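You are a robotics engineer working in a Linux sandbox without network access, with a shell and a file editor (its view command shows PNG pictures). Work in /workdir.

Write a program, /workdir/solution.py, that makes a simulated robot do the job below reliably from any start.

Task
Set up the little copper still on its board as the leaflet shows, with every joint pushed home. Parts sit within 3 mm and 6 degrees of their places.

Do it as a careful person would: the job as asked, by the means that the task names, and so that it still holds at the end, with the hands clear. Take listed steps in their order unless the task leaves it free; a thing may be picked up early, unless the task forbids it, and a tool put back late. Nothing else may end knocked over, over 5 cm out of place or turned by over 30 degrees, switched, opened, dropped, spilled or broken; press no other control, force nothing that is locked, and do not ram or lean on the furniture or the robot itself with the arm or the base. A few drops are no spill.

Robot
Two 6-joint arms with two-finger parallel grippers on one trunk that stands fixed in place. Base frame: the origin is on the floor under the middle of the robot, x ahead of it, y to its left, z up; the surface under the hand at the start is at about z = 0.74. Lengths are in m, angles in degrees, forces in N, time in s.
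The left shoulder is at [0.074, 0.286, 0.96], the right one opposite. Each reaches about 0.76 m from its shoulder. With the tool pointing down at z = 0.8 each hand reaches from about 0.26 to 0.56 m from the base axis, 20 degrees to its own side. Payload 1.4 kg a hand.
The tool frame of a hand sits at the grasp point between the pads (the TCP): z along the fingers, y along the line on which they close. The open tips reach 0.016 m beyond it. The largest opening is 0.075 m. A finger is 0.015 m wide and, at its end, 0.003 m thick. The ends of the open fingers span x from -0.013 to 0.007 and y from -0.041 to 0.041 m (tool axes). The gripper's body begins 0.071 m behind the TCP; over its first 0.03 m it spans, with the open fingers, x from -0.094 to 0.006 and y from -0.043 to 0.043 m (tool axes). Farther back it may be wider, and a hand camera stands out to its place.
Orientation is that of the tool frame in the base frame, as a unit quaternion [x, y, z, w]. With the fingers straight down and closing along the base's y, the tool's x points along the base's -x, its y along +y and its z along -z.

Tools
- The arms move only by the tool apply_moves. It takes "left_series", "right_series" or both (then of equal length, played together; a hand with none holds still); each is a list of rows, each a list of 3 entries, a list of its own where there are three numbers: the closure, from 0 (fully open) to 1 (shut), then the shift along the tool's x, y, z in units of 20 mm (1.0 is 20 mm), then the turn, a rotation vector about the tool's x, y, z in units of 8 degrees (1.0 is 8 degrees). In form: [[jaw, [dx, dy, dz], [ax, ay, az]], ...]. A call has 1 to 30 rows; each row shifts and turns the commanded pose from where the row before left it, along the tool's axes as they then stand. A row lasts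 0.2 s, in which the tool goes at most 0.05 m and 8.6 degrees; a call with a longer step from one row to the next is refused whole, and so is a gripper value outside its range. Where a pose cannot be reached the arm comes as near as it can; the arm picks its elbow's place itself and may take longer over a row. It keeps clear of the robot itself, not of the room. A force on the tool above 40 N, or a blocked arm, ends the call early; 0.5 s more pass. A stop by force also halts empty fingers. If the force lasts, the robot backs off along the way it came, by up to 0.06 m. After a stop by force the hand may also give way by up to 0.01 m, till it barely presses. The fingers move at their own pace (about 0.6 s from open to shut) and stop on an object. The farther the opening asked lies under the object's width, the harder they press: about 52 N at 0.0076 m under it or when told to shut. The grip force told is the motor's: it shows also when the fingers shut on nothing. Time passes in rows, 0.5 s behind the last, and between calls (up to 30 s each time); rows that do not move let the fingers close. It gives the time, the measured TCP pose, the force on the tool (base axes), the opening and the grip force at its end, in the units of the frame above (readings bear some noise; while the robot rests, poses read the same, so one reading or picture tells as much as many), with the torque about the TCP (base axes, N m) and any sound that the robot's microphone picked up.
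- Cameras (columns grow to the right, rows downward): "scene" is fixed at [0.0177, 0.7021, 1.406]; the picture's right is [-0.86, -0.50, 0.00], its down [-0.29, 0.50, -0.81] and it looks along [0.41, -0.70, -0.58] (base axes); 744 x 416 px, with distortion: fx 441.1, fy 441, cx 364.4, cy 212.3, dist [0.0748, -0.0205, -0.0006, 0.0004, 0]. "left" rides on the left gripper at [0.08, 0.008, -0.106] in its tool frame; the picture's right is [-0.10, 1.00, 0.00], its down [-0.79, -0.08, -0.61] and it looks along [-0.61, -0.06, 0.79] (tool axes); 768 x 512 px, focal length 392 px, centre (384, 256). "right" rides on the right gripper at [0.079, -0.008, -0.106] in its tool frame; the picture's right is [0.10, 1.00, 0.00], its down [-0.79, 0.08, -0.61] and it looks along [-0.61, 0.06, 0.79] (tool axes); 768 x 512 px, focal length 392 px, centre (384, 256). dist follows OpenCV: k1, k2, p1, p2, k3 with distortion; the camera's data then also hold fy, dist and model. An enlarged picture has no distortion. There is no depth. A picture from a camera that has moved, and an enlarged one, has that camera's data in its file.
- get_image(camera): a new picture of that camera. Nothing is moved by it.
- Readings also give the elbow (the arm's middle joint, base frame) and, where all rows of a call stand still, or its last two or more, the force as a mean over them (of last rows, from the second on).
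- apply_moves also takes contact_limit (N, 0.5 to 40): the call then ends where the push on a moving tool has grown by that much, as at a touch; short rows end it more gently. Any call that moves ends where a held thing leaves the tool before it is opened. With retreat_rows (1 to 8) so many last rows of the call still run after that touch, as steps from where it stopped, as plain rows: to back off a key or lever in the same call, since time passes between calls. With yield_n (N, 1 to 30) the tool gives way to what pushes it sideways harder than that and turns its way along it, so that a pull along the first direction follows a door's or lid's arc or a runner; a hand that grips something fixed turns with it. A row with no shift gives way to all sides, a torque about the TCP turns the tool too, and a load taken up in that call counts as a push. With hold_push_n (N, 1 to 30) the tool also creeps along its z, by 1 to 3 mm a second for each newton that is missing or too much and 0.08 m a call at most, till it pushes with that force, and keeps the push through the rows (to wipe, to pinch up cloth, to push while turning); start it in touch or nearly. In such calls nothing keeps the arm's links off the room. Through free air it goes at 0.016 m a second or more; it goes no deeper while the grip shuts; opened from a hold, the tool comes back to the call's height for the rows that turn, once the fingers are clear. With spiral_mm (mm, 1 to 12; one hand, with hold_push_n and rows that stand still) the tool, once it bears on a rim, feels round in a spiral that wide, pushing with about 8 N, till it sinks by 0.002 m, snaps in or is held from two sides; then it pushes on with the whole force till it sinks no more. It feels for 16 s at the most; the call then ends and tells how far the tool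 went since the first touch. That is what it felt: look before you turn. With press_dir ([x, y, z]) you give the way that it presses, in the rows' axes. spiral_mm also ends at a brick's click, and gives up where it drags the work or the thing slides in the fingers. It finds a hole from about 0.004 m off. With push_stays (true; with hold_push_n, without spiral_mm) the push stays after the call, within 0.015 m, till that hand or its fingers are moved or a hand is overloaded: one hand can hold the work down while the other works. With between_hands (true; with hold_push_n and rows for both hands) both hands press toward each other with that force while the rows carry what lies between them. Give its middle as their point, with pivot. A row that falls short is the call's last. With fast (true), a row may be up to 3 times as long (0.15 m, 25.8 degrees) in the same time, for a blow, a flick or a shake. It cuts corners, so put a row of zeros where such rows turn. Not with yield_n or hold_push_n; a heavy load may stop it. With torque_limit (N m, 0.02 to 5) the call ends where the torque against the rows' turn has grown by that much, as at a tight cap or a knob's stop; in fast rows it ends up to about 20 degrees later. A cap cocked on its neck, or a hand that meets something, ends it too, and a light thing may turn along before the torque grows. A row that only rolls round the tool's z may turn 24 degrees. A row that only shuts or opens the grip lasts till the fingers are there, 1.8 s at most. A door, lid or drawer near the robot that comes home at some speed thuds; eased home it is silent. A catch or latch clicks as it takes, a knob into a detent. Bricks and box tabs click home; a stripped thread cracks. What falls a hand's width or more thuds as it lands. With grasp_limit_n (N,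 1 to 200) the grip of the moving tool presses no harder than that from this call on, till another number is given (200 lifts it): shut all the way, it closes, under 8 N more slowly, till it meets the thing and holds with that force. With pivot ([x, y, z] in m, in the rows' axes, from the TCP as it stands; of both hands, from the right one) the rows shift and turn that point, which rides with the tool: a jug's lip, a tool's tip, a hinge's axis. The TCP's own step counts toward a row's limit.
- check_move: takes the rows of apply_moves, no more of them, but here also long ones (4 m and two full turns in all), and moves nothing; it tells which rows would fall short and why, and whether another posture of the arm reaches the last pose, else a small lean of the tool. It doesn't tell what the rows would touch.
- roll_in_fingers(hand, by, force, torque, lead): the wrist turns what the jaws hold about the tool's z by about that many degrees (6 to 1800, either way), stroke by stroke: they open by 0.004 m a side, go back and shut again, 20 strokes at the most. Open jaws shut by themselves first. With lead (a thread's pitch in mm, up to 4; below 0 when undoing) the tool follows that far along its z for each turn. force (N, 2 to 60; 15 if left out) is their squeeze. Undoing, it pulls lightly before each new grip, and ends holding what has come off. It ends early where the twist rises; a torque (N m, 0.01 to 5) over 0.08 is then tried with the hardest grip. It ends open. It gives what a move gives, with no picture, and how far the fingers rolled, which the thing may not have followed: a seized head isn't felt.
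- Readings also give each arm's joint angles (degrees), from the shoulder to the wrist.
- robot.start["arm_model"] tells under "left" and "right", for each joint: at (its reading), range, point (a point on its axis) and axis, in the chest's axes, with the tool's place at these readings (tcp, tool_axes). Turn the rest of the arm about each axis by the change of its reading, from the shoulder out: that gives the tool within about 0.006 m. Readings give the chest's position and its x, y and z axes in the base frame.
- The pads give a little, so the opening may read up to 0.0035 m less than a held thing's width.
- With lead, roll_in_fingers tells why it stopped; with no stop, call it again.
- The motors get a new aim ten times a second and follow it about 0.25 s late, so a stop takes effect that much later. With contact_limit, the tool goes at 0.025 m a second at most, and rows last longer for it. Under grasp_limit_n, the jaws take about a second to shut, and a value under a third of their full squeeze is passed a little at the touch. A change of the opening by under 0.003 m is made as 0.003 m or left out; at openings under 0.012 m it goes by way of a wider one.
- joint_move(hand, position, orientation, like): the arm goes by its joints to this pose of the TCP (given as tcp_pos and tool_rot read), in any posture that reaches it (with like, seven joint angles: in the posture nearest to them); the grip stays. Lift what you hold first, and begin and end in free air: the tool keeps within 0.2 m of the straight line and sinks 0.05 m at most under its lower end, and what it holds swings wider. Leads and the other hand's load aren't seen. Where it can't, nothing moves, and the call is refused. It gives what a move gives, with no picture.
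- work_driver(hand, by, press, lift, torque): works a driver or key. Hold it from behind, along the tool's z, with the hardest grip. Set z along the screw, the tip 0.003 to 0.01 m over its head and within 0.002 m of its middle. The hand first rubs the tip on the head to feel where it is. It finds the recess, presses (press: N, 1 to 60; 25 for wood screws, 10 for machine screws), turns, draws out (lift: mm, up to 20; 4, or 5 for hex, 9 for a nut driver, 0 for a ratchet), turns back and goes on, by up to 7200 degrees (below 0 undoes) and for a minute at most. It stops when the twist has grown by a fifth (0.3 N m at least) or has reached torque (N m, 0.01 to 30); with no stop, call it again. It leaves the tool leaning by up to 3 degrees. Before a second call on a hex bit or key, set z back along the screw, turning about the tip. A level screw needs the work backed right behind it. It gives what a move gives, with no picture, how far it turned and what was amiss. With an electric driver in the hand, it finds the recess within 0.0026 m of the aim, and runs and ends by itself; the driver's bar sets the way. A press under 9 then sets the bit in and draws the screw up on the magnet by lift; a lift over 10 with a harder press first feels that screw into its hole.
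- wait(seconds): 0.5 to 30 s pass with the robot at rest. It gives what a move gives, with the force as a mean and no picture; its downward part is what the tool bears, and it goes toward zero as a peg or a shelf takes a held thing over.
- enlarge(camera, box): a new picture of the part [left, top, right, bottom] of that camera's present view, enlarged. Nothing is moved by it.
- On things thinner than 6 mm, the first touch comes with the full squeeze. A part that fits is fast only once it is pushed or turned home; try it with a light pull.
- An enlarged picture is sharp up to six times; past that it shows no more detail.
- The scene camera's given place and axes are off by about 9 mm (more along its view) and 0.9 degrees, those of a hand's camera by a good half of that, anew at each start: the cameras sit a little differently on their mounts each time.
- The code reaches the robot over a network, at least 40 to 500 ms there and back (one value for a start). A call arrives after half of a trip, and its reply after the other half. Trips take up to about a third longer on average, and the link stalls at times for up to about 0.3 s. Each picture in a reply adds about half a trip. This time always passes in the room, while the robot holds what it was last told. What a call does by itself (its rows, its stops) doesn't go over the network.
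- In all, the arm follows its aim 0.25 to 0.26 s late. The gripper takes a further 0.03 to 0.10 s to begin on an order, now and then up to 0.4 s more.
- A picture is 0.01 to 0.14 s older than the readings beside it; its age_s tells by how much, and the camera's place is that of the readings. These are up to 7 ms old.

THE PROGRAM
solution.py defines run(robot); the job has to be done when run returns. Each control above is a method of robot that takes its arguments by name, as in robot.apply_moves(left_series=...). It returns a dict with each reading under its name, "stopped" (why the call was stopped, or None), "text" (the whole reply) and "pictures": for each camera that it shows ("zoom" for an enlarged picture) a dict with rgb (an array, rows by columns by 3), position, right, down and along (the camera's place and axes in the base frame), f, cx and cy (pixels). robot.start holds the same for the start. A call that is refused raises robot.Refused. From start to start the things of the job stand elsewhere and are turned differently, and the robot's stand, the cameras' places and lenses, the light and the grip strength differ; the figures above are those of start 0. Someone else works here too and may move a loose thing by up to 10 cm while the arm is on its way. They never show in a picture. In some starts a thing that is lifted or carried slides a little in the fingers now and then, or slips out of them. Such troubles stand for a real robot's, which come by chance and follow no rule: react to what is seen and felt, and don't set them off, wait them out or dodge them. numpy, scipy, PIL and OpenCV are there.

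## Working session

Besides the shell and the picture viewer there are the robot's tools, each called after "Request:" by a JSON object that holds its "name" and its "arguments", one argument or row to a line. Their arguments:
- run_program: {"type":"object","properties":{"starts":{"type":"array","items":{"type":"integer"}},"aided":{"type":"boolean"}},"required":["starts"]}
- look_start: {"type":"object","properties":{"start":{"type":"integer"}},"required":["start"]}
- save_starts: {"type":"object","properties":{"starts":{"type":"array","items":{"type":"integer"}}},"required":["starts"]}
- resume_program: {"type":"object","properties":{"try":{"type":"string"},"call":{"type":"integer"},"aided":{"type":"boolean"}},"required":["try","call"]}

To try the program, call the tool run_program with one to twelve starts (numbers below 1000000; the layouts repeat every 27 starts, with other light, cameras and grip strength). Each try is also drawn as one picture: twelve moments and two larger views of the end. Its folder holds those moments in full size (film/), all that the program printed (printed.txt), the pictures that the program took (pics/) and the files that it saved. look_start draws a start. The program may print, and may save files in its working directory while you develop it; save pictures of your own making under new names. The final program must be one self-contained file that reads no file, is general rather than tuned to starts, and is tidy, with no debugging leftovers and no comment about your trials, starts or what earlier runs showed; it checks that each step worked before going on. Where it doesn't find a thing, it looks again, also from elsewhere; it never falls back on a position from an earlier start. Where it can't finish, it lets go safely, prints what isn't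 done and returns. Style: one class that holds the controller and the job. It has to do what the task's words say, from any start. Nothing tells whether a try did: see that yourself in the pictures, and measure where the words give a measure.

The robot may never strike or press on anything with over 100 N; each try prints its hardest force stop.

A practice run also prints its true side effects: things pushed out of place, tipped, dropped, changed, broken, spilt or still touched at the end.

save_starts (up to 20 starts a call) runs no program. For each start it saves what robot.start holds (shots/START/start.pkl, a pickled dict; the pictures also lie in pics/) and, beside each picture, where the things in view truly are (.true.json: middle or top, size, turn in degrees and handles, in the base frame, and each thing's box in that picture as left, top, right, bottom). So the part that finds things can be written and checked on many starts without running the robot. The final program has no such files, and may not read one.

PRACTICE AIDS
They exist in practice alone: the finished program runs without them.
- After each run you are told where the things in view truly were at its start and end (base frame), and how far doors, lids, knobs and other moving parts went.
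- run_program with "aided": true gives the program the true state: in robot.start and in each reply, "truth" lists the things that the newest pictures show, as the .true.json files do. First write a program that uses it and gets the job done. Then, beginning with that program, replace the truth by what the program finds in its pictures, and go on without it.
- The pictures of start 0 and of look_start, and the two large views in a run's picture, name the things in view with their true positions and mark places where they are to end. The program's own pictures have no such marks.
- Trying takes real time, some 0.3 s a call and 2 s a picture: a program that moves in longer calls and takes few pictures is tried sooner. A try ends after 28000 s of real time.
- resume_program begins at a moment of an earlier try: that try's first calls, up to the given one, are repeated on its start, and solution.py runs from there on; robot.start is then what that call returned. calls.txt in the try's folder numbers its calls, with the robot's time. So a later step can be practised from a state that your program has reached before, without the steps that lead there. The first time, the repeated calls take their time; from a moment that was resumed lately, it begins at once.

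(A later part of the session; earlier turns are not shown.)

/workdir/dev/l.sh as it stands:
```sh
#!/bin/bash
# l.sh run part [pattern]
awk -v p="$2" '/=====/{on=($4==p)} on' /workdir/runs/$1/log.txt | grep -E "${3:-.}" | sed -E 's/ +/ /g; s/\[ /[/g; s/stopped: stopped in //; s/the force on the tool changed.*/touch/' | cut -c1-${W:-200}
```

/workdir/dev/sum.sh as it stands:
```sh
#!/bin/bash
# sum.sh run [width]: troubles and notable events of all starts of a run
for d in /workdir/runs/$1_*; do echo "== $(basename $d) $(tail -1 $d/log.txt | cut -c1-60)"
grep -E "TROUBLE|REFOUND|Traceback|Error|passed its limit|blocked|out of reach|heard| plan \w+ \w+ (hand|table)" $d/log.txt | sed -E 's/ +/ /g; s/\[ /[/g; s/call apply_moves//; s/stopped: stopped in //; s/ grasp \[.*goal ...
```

Request:
{"name": "run_program", "arguments": {
  "starts": [20,21,22,23,24,25,26,38,41,42],
  "aided": false
}}

```text
start 20: the program ran to its end; ended at 1273 s after 828 calls; force stops 0; side effects: none; picture: runs/027_start20/film.png
truly, at the start (base frame, m): still board middle [0.392, 0.012, 0.754], turned 0.0 degrees; spirit burner middle [0.364, 0.207, 0.758], turned 160.0 degrees; iron furnace middle [0.733, 0.234, 0.766], turned -116.0 degrees; copper boiler middle [0.54, 0.177, 0.778], turned -87.0 degrees; herb sieve middle [0.524, 0.317, 0.756], turned -127.0 degrees; copper dome middle [0.383, 0.301, 0.77], turned 100.0 degrees; tasting cup middle [0.465, -0.518, 0.761], turned -86.0 degrees; tub stand middle [0.711, -0.464, 0.772], turned 13.0 degrees; cooling tub middle [0.605, -0.032, 0.778], turned 8.0 degrees; copper worm middle [0.34, -0.27, 0.781], turned -46.0 degrees; swan neck middle [0.514, -0.287, 0.782], turned -157.0 degrees; thermometer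 middle [0.596, -0.432, 0.752], turned 74.0 degrees; pipe holder middle [0.515, -0.287, 0.759], turned -157.0 degrees; thermometer holder middle [0.38, -0.475, 0.749], turned -90.0 degrees
truly, at the end (base frame, m): still board middle [0.392, 0.012, 0.754], turned 0.0 degrees; spirit burner middle [0.327, 0.012, 0.775], turned 128.0 degrees; iron furnace middle [0.327, 0.014, 0.784], turned -157.0 degrees; copper boiler middle [0.328, 0.013, 0.838], turned -107.0 degrees; copper dome middle [0.327, 0.013, 0.898], turned 54.0 degrees; tasting cup middle [0.457, 0.012, 0.779], turned -5.0 degrees; tub stand middle [0.458, 0.012, 0.79], turned -1.0 degrees; cooling tub middle [0.457, 0.011, 0.852], turned 27.0 degrees; copper worm middle [0.457, 0.012, 0.867], turned -16.0 degrees; swan neck middle [0.392, 0.012, 0.932], turned 0.0 degrees; thermometer middle [0.348, 0.013, 0.968], turned 113.0 degrees; thermometer holder middle [0.38, -0.475, 0.749], turned -90.0 degrees
The still is set up.
advance the cup slipped out of the right hand; advance the boiler is not where it was; advance the fingers met something on their way to the thermometer

start 21: the program ran to its end; ended at 1116 s after 742 calls; force stops 0; side effects: none; picture: runs/027_start21/film.png
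truly, at the start (base frame, m): still board middle [0.409, -0.043, 0.754], turned -160.0 degrees; spirit burner middle [0.212, 0.373, 0.758], turned -131.0 degrees; iron furnace middle [0.284, 0.189, 0.766], turned -98.0 degrees; copper boiler middle [0.425, 0.15, 0.778], turned -87.0 degrees; herb sieve middle [0.445, 0.406, 0.756], turned -38.0 degrees; copper dome middle [0.493, 0.304, 0.77], turned 62.0 degrees; tasting cup middle [0.528, -0.211, 0.761], turned -122.0 degrees; tub stand middle [0.237, -0.234, 0.772], turned 83.0 degrees; cooling tub middle [0.372, -0.304, 0.778], turned 61.0 degrees; copper worm middle [0.427, -0.203, 0.781], turned 154.0 degrees; swan neck middle [0.372, -0.405, 0.782], turned 177.0 degrees; thermometer middle [0.179, -0.406, 0.752], turned 86.0 degrees; pipe holder middle [0.372, -0.405, 0.759], turned 177.0 degrees; thermometer holder middle [0.28, -0.475, 0.749], turned -90.0 degrees
truly, at the end (base frame, m): still board middle [0.409, -0.043, 0.754], turned -160.0 degrees; spirit burner middle [0.47, -0.021, 0.775], turned -89.0 degrees; iron furnace middle [0.47, -0.02, 0.784], turned -129.0 degrees; copper boiler middle [0.469, -0.02, 0.838], turned -105.0 degrees; copper dome middle [0.47, -0.021, 0.898], turned 23.0 degrees; tasting cup middle [0.349, -0.065, 0.779], turned -94.0 degrees; tub stand middle [0.349, -0.066, 0.79], turned 21.0 degrees; cooling tub middle [0.348, -0.065, 0.852], turned 100.0 degrees; copper worm middle [0.348, -0.065, 0.867], turned -180.0 degrees; swan neck middle [0.409, -0.043, 0.932], turned -160.0 degrees; thermometer middle [0.45, -0.028, 0.968], turned -113.0 degrees; thermometer holder middle [0.28, -0.475, 0.749], turned -90.0 degrees; pipe holder middle [0.372, -0.405, 0.759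], turned 177.0 degrees
The still is set up.

start 22: the program ran to its end; ended at 1346 s after 888 calls; force stops 0; side effects: none; picture: runs/027_start22/film.png
truly, at the start (base frame, m): still board middle [0.538, -0.019, 0.754], turned -8.0 degrees; spirit burner middle [0.329, 0.038, 0.758], turned 33.0 degrees; iron furnace middle [0.45, 0.14, 0.766], turned 88.0 degrees; copper boiler middle [0.615, 0.146, 0.778], turned -1.0 degrees; herb sieve middle [0.44, 0.472, 0.756], turned 91.0 degrees; copper dome middle [0.411, 0.322, 0.77], turned 124.0 degrees; tasting cup middle [0.487, -0.531, 0.761], turned 29.0 degrees; tub stand middle [0.428, -0.306, 0.772], turned 96.0 degrees; cooling tub middle [0.664, -0.517, 0.778], turned 103.0 degrees; copper worm middle [0.516, -0.17, 0.781], turned -138.0 degrees; swan neck middle [0.567, -0.37, 0.782], turned -159.0 degrees; thermometer middle [0.37, -0.476, 0.752], turned -63.0 degrees; thermometer holder middle [0.43, -0.425, 0.749], turned -90.0 degrees; pipe holder middle [0.567, -0.37, 0.759], turned -159.0 degrees
truly, at the end (base frame, m): still board middle [0.539, -0.019, 0.754], turned -8.0 degrees; spirit burner middle [0.475, -0.01, 0.775], turned 21.0 degrees; iron furnace middle [0.474, -0.009, 0.784], turned 73.0 degrees; copper boiler middle [0.475, -0.01, 0.838], turned -16.0 degrees; copper dome middle [0.474, -0.01, 0.898], turned 81.0 degrees; tasting cup middle [0.602, -0.028, 0.779], turned 85.0 degrees; tub stand middle [0.603, -0.029, 0.79], turned 172.0 degrees; cooling tub middle [0.603, -0.028, 0.852], turned 156.0 degrees; copper worm middle [0.603, -0.029, 0.867], turned -125.0 degrees; swan neck middle [0.539, -0.019, 0.932], turned -8.0 degrees; thermometer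 middle [0.496, -0.013, 0.968], turned 4.0 degrees; thermometer holder middle [0.43, -0.425, 0.749], turned -90.0 degrees
The still is set up.

start 23: the program ran to its end; ended at 1112 s after 742 calls; force stops 0; side effects: none; picture: runs/027_start23/film.png
truly, at the start (base frame, m): still board middle [0.44, -0.042, 0.754], turned -95.0 degrees; spirit burner middle [0.303, 0.188, 0.758], turned -52.0 degrees; iron furnace middle [0.56, 0.33, 0.766], turned 41.0 degrees; copper boiler middle [0.598, 0.174, 0.778], turned -102.0 degrees; herb sieve middle [0.309, -0.067, 0.756], turned -107.0 degrees; copper dome middle [0.39, 0.166, 0.77], turned -63.0 degrees; tasting cup middle [0.577, -0.33, 0.761], turned -72.0 degrees; tub stand middle [0.331, -0.276, 0.772], turned 37.0 degrees; cooling tub middle [0.593, -0.005, 0.778], turned 68.0 degrees; copper worm middle [0.567, -0.587, 0.781], turned 102.0 degrees; swan neck middle [0.444, -0.399, 0.782], turned 179.0 degrees; thermometer middle [0.301, -0.146, 0.752], turned 22.0 degrees; pipe holder middle [0.445, -0.4, 0.759], turned 179.0 degrees; thermometer holder middle [0.38, -0.475, 0.749], turned -90.0 degrees
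truly, at the end (base frame, m): still board middle [0.44, -0.042, 0.754], turned -95.0 degrees; spirit burner middle [0.447, 0.023, 0.775], turned -60.0 degrees; iron furnace middle [0.446, 0.023, 0.784], turned 10.0 degrees; copper boiler middle [0.445, 0.024, 0.838], turned -123.0 degrees; copper dome middle [0.445, 0.024, 0.898], turned -73.0 degrees; tasting cup middle [0.435, -0.106, 0.779], turned -37.0 degrees; tub stand middle [0.434, -0.107, 0.79], turned 85.0 degrees; cooling tub middle [0.434, -0.106, 0.852], turned 71.0 degrees; copper worm middle [0.434, -0.106, 0.867], turned 154.0 degrees; swan neck middle [0.44, -0.042, 0.932], turned -95.0 degrees; thermometer middle [0.444, 0.001, 0.968], turned 44.0 degrees; thermometer holder middle [0.38, -0.475, 0.749], turned -90.0 degrees; pipe holder middle [0.445, -0.4, 0.759], turned 179.0 degrees
The still is set up.

start 24: the program ran to its end; ended at 1215 s after 884 calls; force stops 0; side effects: none; picture: runs/027_start24/film.png
truly, at the start (base frame, m): still board middle [0.508, -0.034, 0.754], turned 21.0 degrees; spirit burner middle [0.44, 0.309, 0.758], turned 172.0 degrees; iron furnace middle [0.39, 0.178, 0.766], turned 33.0 degrees; copper boiler middle [0.562, 0.218, 0.778], turned -79.0 degrees; herb sieve middle [0.297, 0.469, 0.756], turned 52.0 degrees; copper dome middle [0.525, 0.331, 0.77], turned 87.0 degrees; tasting cup middle [0.477, -0.452, 0.761], turned 89.0 degrees; tub stand middle [0.38, -0.26, 0.772], turned -122.0 degrees; cooling tub middle [0.624, -0.197, 0.778], turned 173.0 degrees; copper worm middle [0.32, -0.387, 0.781], turned -180.0 degrees; swan neck middle [0.534, -0.337, 0.782], turned -159.0 degrees; thermometer middle [0.634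, -0.486, 0.752], turned -68.0 degrees; thermometer holder middle [0.38, -0.425, 0.749], turned -90.0 degrees; pipe holder middle [0.534, -0.337, 0.759], turned -159.0 degrees
truly, at the end (base frame, m): still board middle [0.508, -0.034, 0.754], turned 21.0 degrees; spirit burner middle [0.447, -0.058, 0.775], turned 134.0 degrees; iron furnace middle [0.448, -0.058, 0.784], turned 14.0 degrees; copper boiler middle [0.447, -0.058, 0.838], turned -116.0 degrees; copper dome middle [0.448, -0.058, 0.898], turned 44.0 degrees; tasting cup middle [0.568, -0.01, 0.779], turned 138.0 degrees; tub stand middle [0.568, -0.01, 0.79], turned -158.0 degrees; cooling tub middle [0.568, -0.011, 0.852], turned -162.0 degrees; copper worm middle [0.568, -0.011, 0.867], turned -121.0 degrees; swan neck middle [0.509, -0.034, 0.932], turned 22.0 degrees; thermometer middle [0.468, -0.05, 0.968], turned -18.0 degrees; thermometer holder middle [0.38, -0.425, 0.749], turned -90.0 degrees
The still is set up.

start 25: the program ran to its end; ended at 1856 s after 952 calls; force stops 0; side effects: none; picture: runs/027_start25/film.png
truly, at the start (base frame, m): still board middle [0.412, -0.158, 0.754], turned 170.0 degrees; spirit burner middle [0.588, 0.315, 0.758], turned -132.0 degrees; iron furnace middle [0.35, 0.194, 0.766], turned -79.0 degrees; copper boiler middle [0.573, 0.094, 0.778], turned 33.0 degrees; herb sieve middle [0.445, 0.073, 0.756], turned -98.0 degrees; copper dome middle [0.431, 0.345, 0.77], turned -79.0 degrees; tasting cup middle [0.532, -0.558, 0.761], turned -42.0 degrees; tub stand middle [0.556, -0.419, 0.772], turned 91.0 degrees; cooling tub middle [0.482, -0.306, 0.778], turned -95.0 degrees; copper worm middle [0.575, -0.31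, 0.781], turned -44.0 degrees; swan neck middle [0.41, -0.432, 0.782], turned -174.0 degrees; thermometer middle [0.317, -0.516, 0.752], turned -10.0 degrees; thermometer holder middle [0.38, -0.525, 0.749], turned -90.0 degrees; pipe holder middle [0.41, -0.432, 0.759], turned -174.0 degrees
truly, at the end (base frame, m): still board middle [0.412, -0.159, 0.754], turned 170.0 degrees; spirit burner middle [0.476, -0.17, 0.775], turned 179.0 degrees; iron furnace middle [0.477, -0.17, 0.784], turned -122.0 degrees; copper boiler middle [0.477, -0.171, 0.838], turned 6.0 degrees; copper dome middle [0.477, -0.17, 0.898], turned -157.0 degrees; tasting cup middle [0.348, -0.147, 0.779], turned 15.0 degrees; tub stand middle [0.348, -0.147, 0.79], turned -10.0 degrees; cooling tub middle [0.348, -0.147, 0.852], turned -67.0 degrees; copper worm middle [0.348, -0.147, 0.867], turned -37.0 degrees; swan neck middle [0.411, -0.159, 0.932], turned 170.0 degrees; thermometer middle [0.454, -0.167, 0.968], turned 47.0 degrees; thermometer holder middle [0.38, -0.525, 0.749], turned -90.0 degrees; pipe holder middle [0.41, -0.432, 0.759], turned -174.0 degrees
The still is set up.
advance the cup is not where it was; advance the fingers met something on their way to the worm; advance the dome slipped out of the left hand; advance the dome slipped out of the left hand

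start 26: the program ran to its end; ended at 1336 s after 908 calls; force stops 0; side effects: none; picture: runs/027_start26/film.png
truly, at the start (base frame, m): still board middle [0.387, -0.035, 0.754], turned -88.0 degrees; spirit burner middle [0.32, 0.34, 0.758], turned 115.0 degrees; iron furnace middle [0.221, 0.162, 0.766], turned 155.0 degrees; copper boiler middle [0.427, 0.198, 0.778], turned -124.0 degrees; herb sieve middle [0.355, 0.505, 0.756], turned -83.0 degrees; copper dome middle [0.439, 0.379, 0.77], turned 19.0 degrees; tasting cup middle [0.568, -0.227, 0.761], turned -140.0 degrees; tub stand middle [0.222, -0.08, 0.772], turned 55.0 degrees; cooling tub middle [0.537, 0.02, 0.778], turned 31.0 degrees; copper worm middle [0.511, -0.49, 0.781], turned -1.0 degrees; swan neck middle [0.397, -0.253, 0.782], turned -166.0 degrees; thermometer middle [0.35, -0.442, 0.752], turned -102.0 degrees; pipe holder middle [0.397, -0.253, 0.759], turned -166.0 degrees; thermometer holder middle [0.28, -0.425, 0.749], turned -90.0 degrees; leaflet middle [0.722, -0.063, 0.873], turned -91.0 degrees
truly, at the end (base frame, m): still board middle [0.387, -0.035, 0.754], turned -88.0 degrees; spirit burner middle [0.385, 0.03, 0.775], turned 76.0 degrees; iron furnace middle [0.384, 0.03, 0.784], turned 154.0 degrees; copper boiler middle [0.383, 0.03, 0.838], turned -145.0 degrees; copper dome middle [0.383, 0.03, 0.898], turned -31.0 degrees; tasting cup middle [0.39, -0.099, 0.779], turned -105.0 degrees; tub stand middle [0.39, -0.099, 0.79], turned 93.0 degrees; cooling tub middle [0.389, -0.1, 0.852], turned 11.0 degrees; copper worm middle [0.389, -0.1, 0.867], turned 64.0 degrees; swan neck middle [0.386, -0.035, 0.932], turned -87.0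 degrees; thermometer middle [0.385, 0.008, 0.968], turned -33.0 degrees; thermometer holder middle [0.28, -0.425, 0.749], turned -90.0 degrees
The still is set up.
advance the cup is not where it was; advance the burner slipped out of the left hand; advance the fingers met something on their way to the worm; advance the fingers met something on their way to the sieve

start 38: the program ran to its end; ended at 1199 s after 769 calls; force stops 0; side effects: none; picture: runs/027_start38/film.png
truly, at the start (base frame, m): still board middle [0.361, -0.036, 0.754], turned 83.0 degrees; spirit burner middle [0.379, 0.149, 0.758], turned -17.0 degrees; iron furnace middle [0.455, 0.377, 0.766], turned -164.0 degrees; copper boiler middle [0.569, 0.137, 0.778], turned -93.0 degrees; herb sieve middle [0.519, 0.251, 0.756], turned 22.0 degrees; copper dome middle [0.534, -0.116, 0.77], turned 38.0 degrees; tasting cup middle [0.532, -0.529, 0.761], turned 60.0 degrees; tub stand middle [0.278, -0.251, 0.772], turned -17.0 degrees; cooling tub middle [0.505, -0.236, 0.778], turned 164.0 degrees; copper worm middle [0.613, -0.571, 0.781], turned -44.0 degrees; swan neck middle [0.495, -0.405, 0.782], turned -169.0 degrees; thermometer middle [0.265, -0.333, 0.752], turned 25.0 degrees; pipe holder middle [0.495, -0.405, 0.759], turned -169.0 degrees; thermometer holder middle [0.33, -0.525, 0.749], turned -90.0 degrees
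truly, at the end (base frame, m): still board middle [0.361, -0.036, 0.754], turned 83.0 degrees; spirit burner middle [0.353, -0.101, 0.775], turned -45.0 degrees; iron furnace middle [0.352, -0.101, 0.784], turned 133.0 degrees; copper boiler middle [0.352, -0.1, 0.838], turned -128.0 degrees; copper dome middle [0.352, -0.101, 0.898], turned 57.0 degrees; tasting cup middle [0.368, 0.028, 0.779], turned 132.0 degrees; tub stand middle [0.369, 0.028, 0.79], turned 83.0 degrees; cooling tub middle [0.368, 0.028, 0.852], turned -157.0 degrees; copper worm middle [0.368, 0.028, 0.867], turned 35.0 degrees; swan neck middle [0.36, -0.035, 0.932], turned 83.0 degrees; thermometer middle [0.355, -0.078, 0.968], turned -38.0 degrees; thermometer holder middle [0.33, -0.525, 0.749], turned -90.0 degrees
The still is set up.
advance the fingers met something on their way to the thermometer

start 41: the program ran to its end; ended at 1120 s after 717 calls; force stops 0; side effects: none; picture: runs/027_start41/film.png
truly, at the start (base frame, m): still board middle [0.38, -0.13, 0.754], turned -89.0 degrees; spirit burner middle [0.386, 0.375, 0.758], turned -119.0 degrees; iron furnace middle [0.446, 0.251, 0.766], turned -1.0 degrees; copper boiler middle [0.513, 0.119, 0.778], turned -81.0 degrees; copper dome middle [0.211, 0.229, 0.77], turned -155.0 degrees; tasting cup middle [0.313, -0.349, 0.761], turned -167.0 degrees; tub stand middle [0.22, -0.154, 0.772], turned 22.0 degrees; cooling tub middle [0.544, -0.235, 0.778], turned -69.0 degrees; copper worm middle [0.193, -0.446, 0.781], turned -43.0 degrees; swan neck middle [0.353, -0.455, 0.782], turned 171.0 degrees; thermometer middle [0.472, -0.376, 0.752], turned -87.0 degrees; pipe holder middle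 [0.354, -0.455, 0.759], turned 171.0 degrees; thermometer holder middle [0.28, -0.525, 0.749], turned -90.0 degrees; leaflet middle [0.725, -0.209, 0.873], turned -89.0 degrees
truly, at the end (base frame, m): still board middle [0.38, -0.13, 0.754], turned -89.0 degrees; spirit burner middle [0.379, -0.064, 0.775], turned -180.0 degrees; iron furnace middle [0.38, -0.065, 0.784], turned -46.0 degrees; copper boiler middle [0.38, -0.064, 0.838], turned -108.0 degrees; copper dome middle [0.379, -0.064, 0.898], turned 71.0 degrees; tasting cup middle [0.381, -0.195, 0.779], turned -142.0 degrees; tub stand middle [0.381, -0.195, 0.79], turned 90.0 degrees; cooling tub middle [0.38, -0.195, 0.852], turned -64.0 degrees; copper worm middle [0.381, -0.195, 0.867], turned 21.0 degrees; swan neck middle [0.38, -0.13, 0.932], turned -89.0 degrees; thermometer middle [0.379, -0.087, 0.968], turned -39.0 degrees; thermometer holder middle [0.28, -0.525, 0.749], turned -90.0 degrees; pipe holder middle [0.354, -0.455, 0.759], turned 171.0 degrees
The still is set up.

start 42: the program ran to its end; ended at 1597 s after 1067 calls; force stops 0; side effects: none; picture: runs/027_start42/film.png
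truly, at the start (base frame, m): still board middle [0.475, 0.03, 0.754], turned -90.0 degrees; spirit burner middle [0.501, 0.444, 0.758], turned -22.0 degrees; iron furnace middle [0.396, 0.305, 0.766], turned -14.0 degrees; copper boiler middle [0.556, 0.231, 0.778], turned 180.0 degrees; herb sieve middle [0.37, 0.455, 0.756], turned -171.0 degrees; copper dome middle [0.523, 0.538, 0.77], turned 0.0 degrees; tasting cup middle [0.316, -0.25, 0.761], turned -102.0 degrees; tub stand middle [0.315, 0.15, 0.772], turned -96.0 degrees; cooling tub middle [0.607, -0.075, 0.778], turned 164.0 degrees; copper worm middle [0.478, -0.344, 0.781], turned 39.0 degrees; swan neck middle [0.462, -0.253, 0.782], turned -171.0 degrees; thermometer middle [0.333, -0.052, 0.752], turned -136.0 degrees; pipe holder middle [0.463, -0.253, 0.759], turned -171.0 degrees; thermometer holder middle [0.38, -0.375, 0.749], turned -90.0 degrees
truly, at the end (base frame, m): still board middle [0.475, 0.03, 0.754], turned -90.0 degrees; spirit burner middle [0.476, 0.095, 0.775], turned -67.0 degrees; iron furnace middle [0.475, 0.095, 0.784], turned -37.0 degrees; copper boiler middle [0.475, 0.095, 0.838], turned 161.0 degrees; copper dome middle [0.475, 0.095, 0.898], turned -51.0 degrees; tasting cup middle [0.475, -0.035, 0.779], turned -76.0 degrees; tub stand middle [0.475, -0.035, 0.79], turned -90.0 degrees; cooling tub middle [0.475, -0.036, 0.852], turned 176.0 degrees; copper worm middle [0.475, -0.036, 0.867], turned 85.0 degrees; swan neck middle [0.475, 0.029, 0.932], turned -90.0 degrees; thermometer middle [0.475, 0.073, 0.968], turned -110.0 degrees; thermometer holder middle [0.38, -0.375, 0.749], turned -90.0 degrees
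The still is set up.
advance the neck is not where it was
```

```bash
cd /workdir; ls runs/027_start25 | grep -v look | tr '\n' ' '; ls runs/027_start25/film | tr '\n' ' '; cat dev/t_acc.py; dev/sum.sh 027 170 12
```

```text
calls.txt film film.png log.txt pics printed.txt solution.py state_boiler.pkl state_burner.pkl state_cup.pkl state_dome.pkl state_furnace.pkl state_neck.pkl state_sieve.pkl state_stand.pkl state_thermometer.pkl state_tub.pkl state_worm.pkl survey.jpg tape.pkl 00_0s.png 01_47s.png 02_112s.png 03_211s.png 04_302s.png 05_429s.png 06_677s.png 07_928s.png 08_1150s.png 09_1344s.png 10_1653s.png 11_1856s.png import sys,re,glob,numpy as np,collections
nom={'cup':(65,0,18),'burner':(-65,0,18),'stand':(65,0,18),'furnace':(-65,0,18),'tub':(65,0,74),'boiler':(-65,0,60),'worm':(65,0,86),'sieve':(-65,0,121),'dome':(-65,0,128),'neck':(0,0,156),'thermometer':(-43.2,0,216)}
d=collections.defaultdict(list)
np.set_printoptions(precision=1,suppress=True)
F=lambda s:[float(x) for x in s.split()]
for f in sum((glob.glob(f'/workdir/runs/{r}_*/log.txt') for r in sys.argv[1:]),[]):
  seen=touch=None
  for l in open(f):
    if m:=re.search(r'seen off \[(.*?)\]',l): seen=F(m[1])
    if m:=re.search(r'touch off \[(.*?)\]',l): touch=F(m[1])
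    if m:=re.search(r'released off \[(.*?)\].*TRUE\(\d+\) (\w+) rel \[(.*?)\] z \[(.*?)\] tilt (\d+).*est \[(.*?)\]',l):
        n=nom[m[2]];d[m[2]].append((*F(m[1])[:2],*seen[:2],*touch[:2],np.hypot(*(np.array(F(m[3]))-n[:2])),np.hypot(*(np.array(F(m[6]))-n[:2]))))
for k,v in d.items():
    v=np.array(v);print('%-7s'%k[:7],len(v),'touch',v[:,4:6].mean(0),v[:,4:6].std(0),'seen',v[:,2:4].mean(0),v[:,2:4].std(0),'released',v[:,:2].mean(0),v[:,:2].std(0),'true',np.sort(v[:,6])[-3:],'est',np.sort(v[:,7])[-3:])
== 027_start20 [828 1273s] end; real 1484 s, cpu 267 s
[62 146s] TROUBLE advance the cup slipped out of the right hand
[85 177s] REFOUND cup [523.84 -135.73 756.1 ] lean 85 
[85 177s] plan cup right table cost 5.75 goal [0.33 -0.35 0.76] lean 84
[100 221s] plan cup right table cost 5.80 goal [0.32 -0.36 0.76] lean 84
[417 664s] TROUBLE advance the boiler is not where it was
[440 705s] REFOUND boiler [582.74 125.8 739.97] lean 0 
[672 1018s] plan neck right hand cost 6.94 goal [0.4 0.01 0.9 ] lean 22
[684 1063s] plan neck right hand cost 6.32 goal [0.49 -0.11 0.84] lean 39
[761 1179s] TROUBLE advance the fingers met something on their way to the thermometer
== 027_start21 [742 1116s] end; real 1272 s, cpu 204 s
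== 027_start22 [888 1346s] end; real 1465 s, cpu 220 s
[695 1032s] plan neck right hand cost 6.36 goal [0.37 0.06 0.8 ] lean 38
[712 1081s] plan neck right hand cost 6.09 goal [0.38 -0.01 0.81] lean 45
== 027_start23 [742 1112s] end; real 1236 s, cpu 193 s
== 027_start24 [884 1214s] end; real 1314 s, cpu 194 s
[735 974s] plan neck right hand cost 7.77 goal [0.42 -0.12 0.98] lean 40
[749 1018s] plan neck right hand cost 6.63 goal [0.32 -0.06 0.81] lean 14
== 027_start25 [952 1855s] end; real 1736 s, cpu 271 s
[53 156s] TROUBLE advance the cup is not where it was
[76 227s] REFOUND cup [448.66 -510.36 739.96] lean 0 
[514 1030s] TROUBLE advance the fingers met something on their way to the worm
[657 1300s] TROUBLE advance the dome slipped out of the left hand
[681 1344s] REFOUND dome [576.15 145.65 739.97] lean 0 
[693 1373s] TROUBLE advance the dome slipped out of the left hand
[719 1427s] REFOUND dome [572.59 144.21 739.97] lean 0 
== 027_start26 [908 1336s] end; real 1492 s, cpu 272 s
[55 129s] TROUBLE advance the cup is not where it was
[127 256s] REFOUND cup [539.4 -283.21 739.96] lean 0 
[206 383s] TROUBLE advance the burner slipped out of the left hand
[231 420s] REFOUND burner [335.35 252.32 739.98] lean 0 
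[557 854s] TROUBLE advance the fingers met something on their way to the worm
[634 962s] TROUBLE advance the fingers met something on their way to the sieve
== 027_start38 [769 1199s] end; real 1359 s, cpu 230 s
[593 894s] plan neck right hand cost 9.28 goal [0.46 0.12 0.91] lean 42
[610 940s] plan neck right hand cost 8.21 goal [0.46 0.16 0.93] lean 42
[696 1081s] TROUBLE advance the fingers met something on their way to the thermometer
== 027_start41 [717 1120s] end; real 1211 s, cpu 189 s
== 027_start42 [1067 1597s] end; real 1628 s, cpu 318 s
[133 294s] REFOUND worm [437.82 -378.26 739.88] lean 0 
[156 346s] REFOUND cup [318.39 -250.78 739.96] lean 0 
[719 1097s] REFOUND pipe holder [498.52 -245.4 739.79] lean 0 
[868 1281s] plan neck right hand cost 8.63 goal [0.36 0.15 0.83] lean 41
[873 1310s] TROUBLE advance the neck is not where it was
[896 1362s] REFOUND neck [464.64 -251.11 746.38] lean 1 
[989 1483s] REFOUND pipe holder [465.42 -250.66 739.79] lean 0 
```

View /workdir/runs/027_start25/film.png

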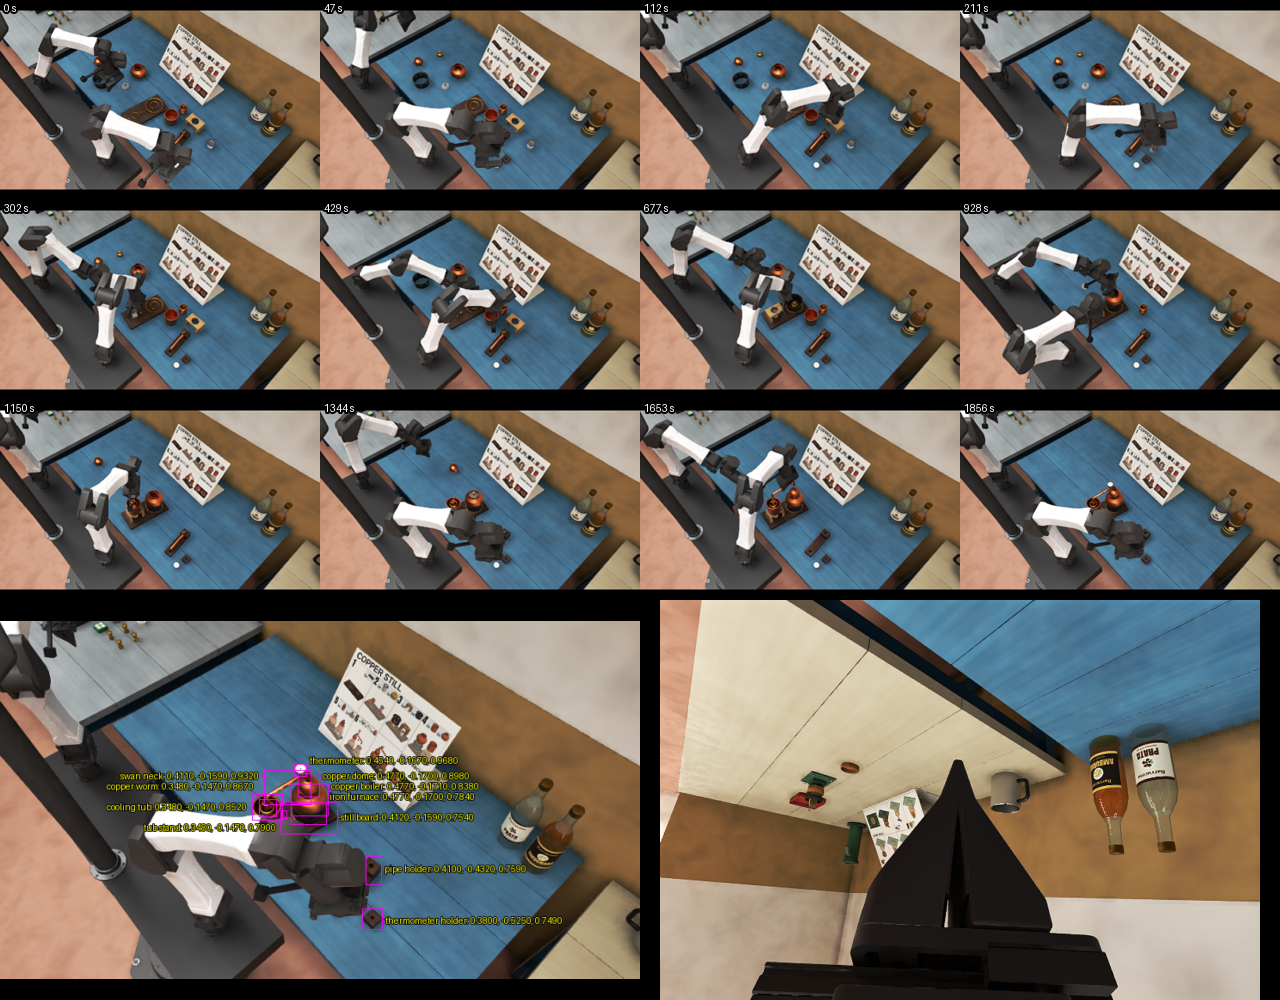

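```bash
cd /workdir; W=200 dev/l.sh 027_start25 dome "plan|TROUBLE|gripped|on the pads|stopped|in hand|way " | head -24; echo; head -30 runs/027_start42/log.txt | grep -E "finds|shares|missing|mount" | cut -c1-330; grep -E "examined|REFOUND" runs/027_start42/log.txt | cut -c1-150
```

```text
[641 1259s] plan dome left seat cost 1.51 grasp [0. 0. 24.] w 60 pad [-3. 0. 6.] tilt 50 q [-7. 27. 148. -47. 92. 2.] -> [48. 48. 67. 13. 90. -1.] goal [0.48 -0.17 0.87] lean 0
[654 1292s] gripped dome width 60.8 of 60.0 [-0.29 0.14 0.12 1.42 5.82 -2.22]
[656 1294s] on the pads [-3. 0. 6.] -> [-3.25 -0.27 6.31]
[656 1294s] plan dome left seat cost 1.46 grasp [0. 0. 24.] w 60 pad [-3.25 -0.27 6.31] tilt 49 q [-7. 17. 147. -34. 92. 2.] -> [48. 48. 66. 14. 89. -1.] goal [0.48 -0.17 0.87] lean 0
[656 1294s] way dome low_way 88 heights [33 26 30 30 29 30 30 109 175]
[657 1300s] call apply_moves {} row 18 (left hand): the held thing left the tool; the commanded pose is now the measured one | 
[657 1300s] TROUBLE advance the dome slipped out of the left hand
[681 1344s] plan dome left seat cost 1.51 grasp [0. 0. 24.] w 60 pad [-3. 0. 6.] tilt 50 q [15. 45. 105. -23. 85. -5.] -> [48. 49. 66. 15. 90. 0.] goal [0.48 -0.17 0.87] lean 0
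[692 1371s] gripped dome width 60.1 of 60.0 [-1.41 0.39 -0.33 -0.47 5.83 -4.53]
[693 1373s] call apply_moves {} row 7 (left hand): the held thing left the tool; the commanded pose is now the measured one | 
[693 1373s] TROUBLE advance the dome slipped out of the left hand
[695 1377s] call apply_moves {'contact_limit': np.float64(6.0)} row 3 (left hand): touch
[719 1427s] plan dome left seat cost 1.51 grasp [0. 0. 24.] w 60 pad [-3. 0. 6.] tilt 50 q [16. 45. 107. -23. 88. -2.] -> [48. 48. 67. 13. 90. -1.] goal [0.48 -0.17 0.87] lean 0
[727 1448s] gripped dome width 60.1 of 60.0 [0.47 -0.2 0.69 -1.85 -2.68 3.15]
[729 1450s] on the pads [-3. 0. 6.] -> [-2.83 -0.29 6.05]
[729 1450s] plan dome left seat cost 1.44 grasp [0. 0. 24.] w 60 pad [-2.83 -0.29 6.05] tilt 50 q [16. 40. 107. -18. 88. -2.] -> [48. 48. 67. 14. 89. 0.] goal [0.48 -0.17 0.87] lean 0
[729 1450s] way dome low_way 55 heights [32 23 27 30 30 38 100 150 175]

[2 4s] mount left 0.8471531563780581 [ 2.81  1.78  4.05  3.57 -0.63  2.43]
[27 48s] mount right 0.8498096972576895 [ 3.53 -3.47 -0.38 -0.73  2.54  1.04]
[50 91s] finds stand 0.87(0) furna 0.61(0) boile 0.60(0) block 0.59(0) sieve 0.55(0) dome 0.50(0) therm 0.48(0) burne 0.47(0) tub 0.39(0) cup 0.36(0) worm 0.36(0) pipe  0.36(0) pipe  0.34(0) pipe  0.33(0) burne 0.32(0) cup 0.31(0)
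[50 91s] shares board 16006/0.86 stand 4846/0.92 furna 6434/0.77 boile 7987/0.75 block 1035/0.89 sieve 2118/0.70 dome 2737/0.74 therm 1209/0.67 burne 2015/0.81 tub 5845/0.73 cup 1969/0.42 pipe  3715/0.95 neck 3200/0.56
[50 91s] finds worm 0.16(0) worm 0.10(0) worm 0.07(0)
[50 91s] shares board 16011/0.86 stand 4846/0.92 furna 6459/0.77 boile 7982/0.74 block 1036/0.89 sieve 2121/0.70 dome 2730/0.74 therm 1208/0.67 burne 2014/0.80 tub 5855/0.75 cup 1983/0.42 pipe  3718/0.95 neck 3199/0.56
[50 91s] finds worm 0.16(0) worm 0.10(0) worm 0.08(0)
[50 91s] shares board 16010/0.86 stand 4846/0.92 furna 6456/0.77 boile 8011/0.74 block 1036/0.89 sieve 2116/0.70 dome 2739/0.73 therm 1208/0.67 burne 2014/0.80 tub 5857/0.74 cup 1988/0.41 pipe  3719/0.95 neck 3203/0.56
[50 91s] missing ['worm'] lost set()
[61 138s] finds 0.33(37) 0.30(147) 0.29(93) 0.28(143) 0.27(152) 0.27(151) 0.27(31) 0.26(150) 0.26(180) 0.24(19) 0.24(109) 0.23(67)
[75 161s] examined worm 0.23/3591 picture 7 [ 811.31 -551.94  783.39] lean 31 None None
[100 209s] examined worm 0.27/4267 picture 13 [ 459.28 -367.86  771.74] lean 146 None None
[133 294s] examined worm 0.78/3870 picture 22 [ 437.8  -378.16  782.71] lean 0 None None
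[133 294s] REFOUND worm [ 437.82 -378.26  739.88] lean 0 
[156 346s] examined cup 0.61/6196 picture 29 [ 318.54 -250.64  760.72] lean 1 None None
[156 346s] REFOUND cup [ 318.39 -250.78  739.96] lean 0 
[661 1011s] examined pipe holder 0.41/4341 picture 92 [ 498.54 -245.38  759.41] lean 0 None None
[680 1036s] examined pipe holder 0.51/4401 picture 98 [ 483.97 -247.92  759.61] lean 0 None None
[719 1097s] REFOUND pipe holder [ 498.52 -245.4   739.79] lean 0 
[896 1362s] examined neck 0.71/4575 picture 134 [ 464.86 -250.87  782.83] lean 1 None None
[896 1362s] REFOUND neck [ 464.64 -251.11  746.38] lean 1 
[989 1483s] examined pipe holder 0.95/5462 picture 149 [ 465.44 -250.64  759.58] lean 0 None None
[989 1483s] REFOUND pipe holder [ 465.42 -250.66  739.79] lean 0 
```

View /workdir/runs/027_start42/survey.jpg

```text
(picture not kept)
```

```bash
cd /workdir; grep -E "look [0-9]+ .*pipe" runs/027_start42/log.txt | awk -F'[][ ]+' '$2>480 && $2<900' | sed -E 's/^(\[[0-9]+).*(look [0-9]+ \[[^]]*\]).*(pipe:[0-9]+\/[0-9.]+)( neck:[0-9\/.]+)?.*/\1 \2 \3\4/' | tr '\n' ';'; echo; awk -F'[][ ]+' '$2>630 && $2<722' runs/027_start42/log.txt | grep -E "finds|examined|=====" | cut -c1-170
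```

```text
[501 look 70 ['right', 'left'] pipe:212/0.98 neck:247/0.78;[514 look 71 ['right', 'left'] pipe:203/0.97 neck:156/0.74;[523 look 72 ['right', 'left'] pipe:200/0.99 neck:170/0.76;[532 look 73 ['right', 'left'] pipe:200/1.00 neck:160/0.78;[539 look 74 ['right', 'left'] pipe:196/0.99 neck:155/0.71;[557 look 75 ['right', 'left'] pipe:182/0.97 neck:115/0.89;[563 look 76 ['right', 'left'] pipe:208/0.98 neck:311/0.70;[567 look 77 ['right'] pipe:398/0.35 neck:563/0.32;[569 look 78 ['right'] pipe:396/0.10 neck:608/0.36;[747 look 113 ['right', 'left'] pipe:268/0.60 neck:281/0.19;[754 look 114 ['right', 'left'] pipe:245/0.61 neck:280/0.18;[761 look 115 ['right', 'left'] pipe:255/0.59 neck:285/0.19;[774 look 116 ['right', 'left'] pipe:229/0.64 neck:245/0.14;[789 look 117 ['right', 'left'] pipe:221/0.71 neck:219/0.16;[795 look 118 ['right', 'left'] pipe:259/0.58 neck:288/0.20;[829 look 122 ['right', 'left'] pipe:275/0.64 neck:245/0.24;[837 look 123 ['right', 'left'] pipe:278/0.63 neck:247/0.25;[849 look 124 ['right', 'left'] pipe:182/0.87 neck:158/0.28;[862 look 125 ['right', 'left'] pipe:153/0.97 neck:123/0.23;[868 look 126 ['right', 'left'] pipe:282/0.63 neck:257/0.19;[873 look 127 ['right'] pipe:408/0.35 neck:484/0.25;[878 look 128 ['right'] pipe:561/0.41;[881 look 129 ['right'] pipe:642/0.37;[884 look 130 ['right'] pipe:389/0.31;[888 look 131 ['right'] pipe:1340/0.37;[892 look 132 ['right'] pipe:1844/0.36;[896 look 133 ['right'] pipe:1706/0.41;[899 look 135 ['right'] pipe:483/0.23 neck:576/0.84;
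[639 977s] ===== sieve (resume at call 639)
[649 998s] finds 0.92(0) 0.51(0) 0.38(0) 0.32(0)
[661 1011s] examined pipe holder 0.41/4341 picture 92 [ 498.54 -245.38  759.41] lean 0 None None
[661 1011s] finds 0.41(0)
[664 1016s] finds 0.93(0) 0.53(0) 0.40(0) 0.33(0)
[667 1021s] finds 0.94(0) 0.52(0) 0.39(0) 0.35(0)
[680 1036s] examined pipe holder 0.51/4401 picture 98 [ 483.97 -247.92  759.61] lean 0 None None
[680 1036s] finds 0.51(0)
[684 1042s] finds 0.94(0) 0.52(0) 0.39(0) 0.35(0)
[692 1055s] finds 0.94(0) 0.53(0) 0.41(0) 0.40(0)
[699 1067s] finds 0.94(0) 0.52(0) 0.40(0) 0.39(0)
[706 1077s] finds 0.94(0) 0.51(0) 0.40(0) 0.39(0)
[712 1088s] finds 0.94(0) 0.52(0) 0.40(0) 0.40(0)
[719 1097s] finds 0.94(0) 0.52(0) 0.40(0) 0.40(0)
```

```bash
cd /workdir; awk -F'[][ ]+' '$2>=563 && $2<=600' runs/027_start42/log.txt | cut -c1-220 | sed -E 's/ +/ /g' | head -24; python3 -c "
import cv2,numpy as np
cv2.imwrite('/tmp/a.jpg',np.hstack([cv2.imread('runs/027_start42/look%03d.jpg'%k) for k in (77,78)]))"
```

```text
[563 874s] look 76 ['right', 'left'] boar:1237/0.81 stan:921/0.85 furn:1365/0.81 boil:4083/0.79 siev:225/0.78 dome:280/0.66 ther:98/0.73 tub:1404/0.81 pipe:208/0.98 neck:311/0.70 worm:56/0.38
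[563 874s] right surprise [-0.21 0.21 -0.24] [ 0.01 -0.02 0.04] F [ 1.2 0.1 -0.8] w 0.0
[563 874s] left surprise [-0.03 -0.46 -0.24] [ 0.05 0. -0.23] F [-3.2 1.4 -0.5] w 66.7
[563 874s] on seat boiler len 4070 0.78@0.3 0.77@0.3 0.35@2.1 0.21@10.4 [-0.06 0.14 0.33 -0.22 -0.2 -0.51]
[563 874s] released off [-0.06 0.14 0.33] [-0.22 -0.2 -0.17] 
[563 874s] ===== worm (resume at call 563)
[563 874s] plan worm right seat cost 1.16 grasp [ 0. 0. 75.] w 21 pad [-3. 0. 12.] tilt 25 q [-12. 20. 118. 16. 91. 3.] -> [32. 35. 74. 44. 90. 1.] goal [ 0.48 -0.04 0.83] lean 0
[566 889s] sag None [ 0.82 -0.13 2.25 0.02 -0.03 -0.08]
[567 889s] look 77 ['right'] pipe:398/0.35 neck:563/0.32 worm:484/0.75
[567 889s] right surprise [ 0.24 -0.09 0.09] [ 0. -0.3 -0.04] F [0. 0.3 1.4] w 37.0
[569 891s] look 78 ['right'] bloc:122/0.99 pipe:396/0.10 neck:608/0.36 worm:511/0.77
[569 891s] right surprise [-0.64 -0.42 0.24] [ 0.02 -0.27 0.31] F [-0.4 -0.7 1.2] w 37.0
[575 899s] gripped worm width 20.1 of 21.0 [ 0.02 -1.17 -0.65 -3.63 -1.02 0.83]
[577 901s] look 79 ['right'] bloc:83/0.87 neck:663/0.40 worm:440/0.70
[577 901s] right surprise [-1.07 1.6 0.35] [ 0.14 -0.05 0.38] F [-0.3 1.3 -2.6] w 20.1
[577 901s] grip change [-0.02 -0.01 -0.39] [ 0.18 0.47 -0.08] sd [0.16 0.18 0.5 ] [1.1 0.45 2.26] 
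[577 901s] on the pads [-3. 0. 12.] -> [-3.53 0.25 11.16]
[577 901s] plan worm right seat cost 1.01 grasp [ 0. 0. 75.] w 21 pad [-3.53 0.25 11.16] tilt 25 q [-12. 16. 115. 23. 92. 2.] -> [32. 35. 75. 43. 90. 0.] goal [ 0.48 -0.04 0.83] lean 0
[577 901s] way worm low_way 79 heights [ 32 27 35 63 84 95 125 165 174]
[579 915s] sag worm [-1.53 -2.14 2.24 -0.36 -0.21 -0.15]
[582 926s] sag None [-2.93 1.57 -4.38 0.08 0.15 0.21]
[590 931s] look 80 ['left', 'right'] boar:244/0.90 stan:24/1.00 furn:538/0.62 boil:1715/0.81 bloc:142/0.90 dome:307/0.59 tub:2844/0.90 neck:1013/0.68 worm:2015/0.75
[590 931s] left surprise [-0.09 0.1 -0.23] [0.04 0.01 0.01] F [-0.8 0. -0.2] w 0.0
[590 931s] right surprise [ 0.1 0.11 -0.06] [-0.03 0.11 0.12] F [-0.3 0.1 -2. ] w 20.1
```

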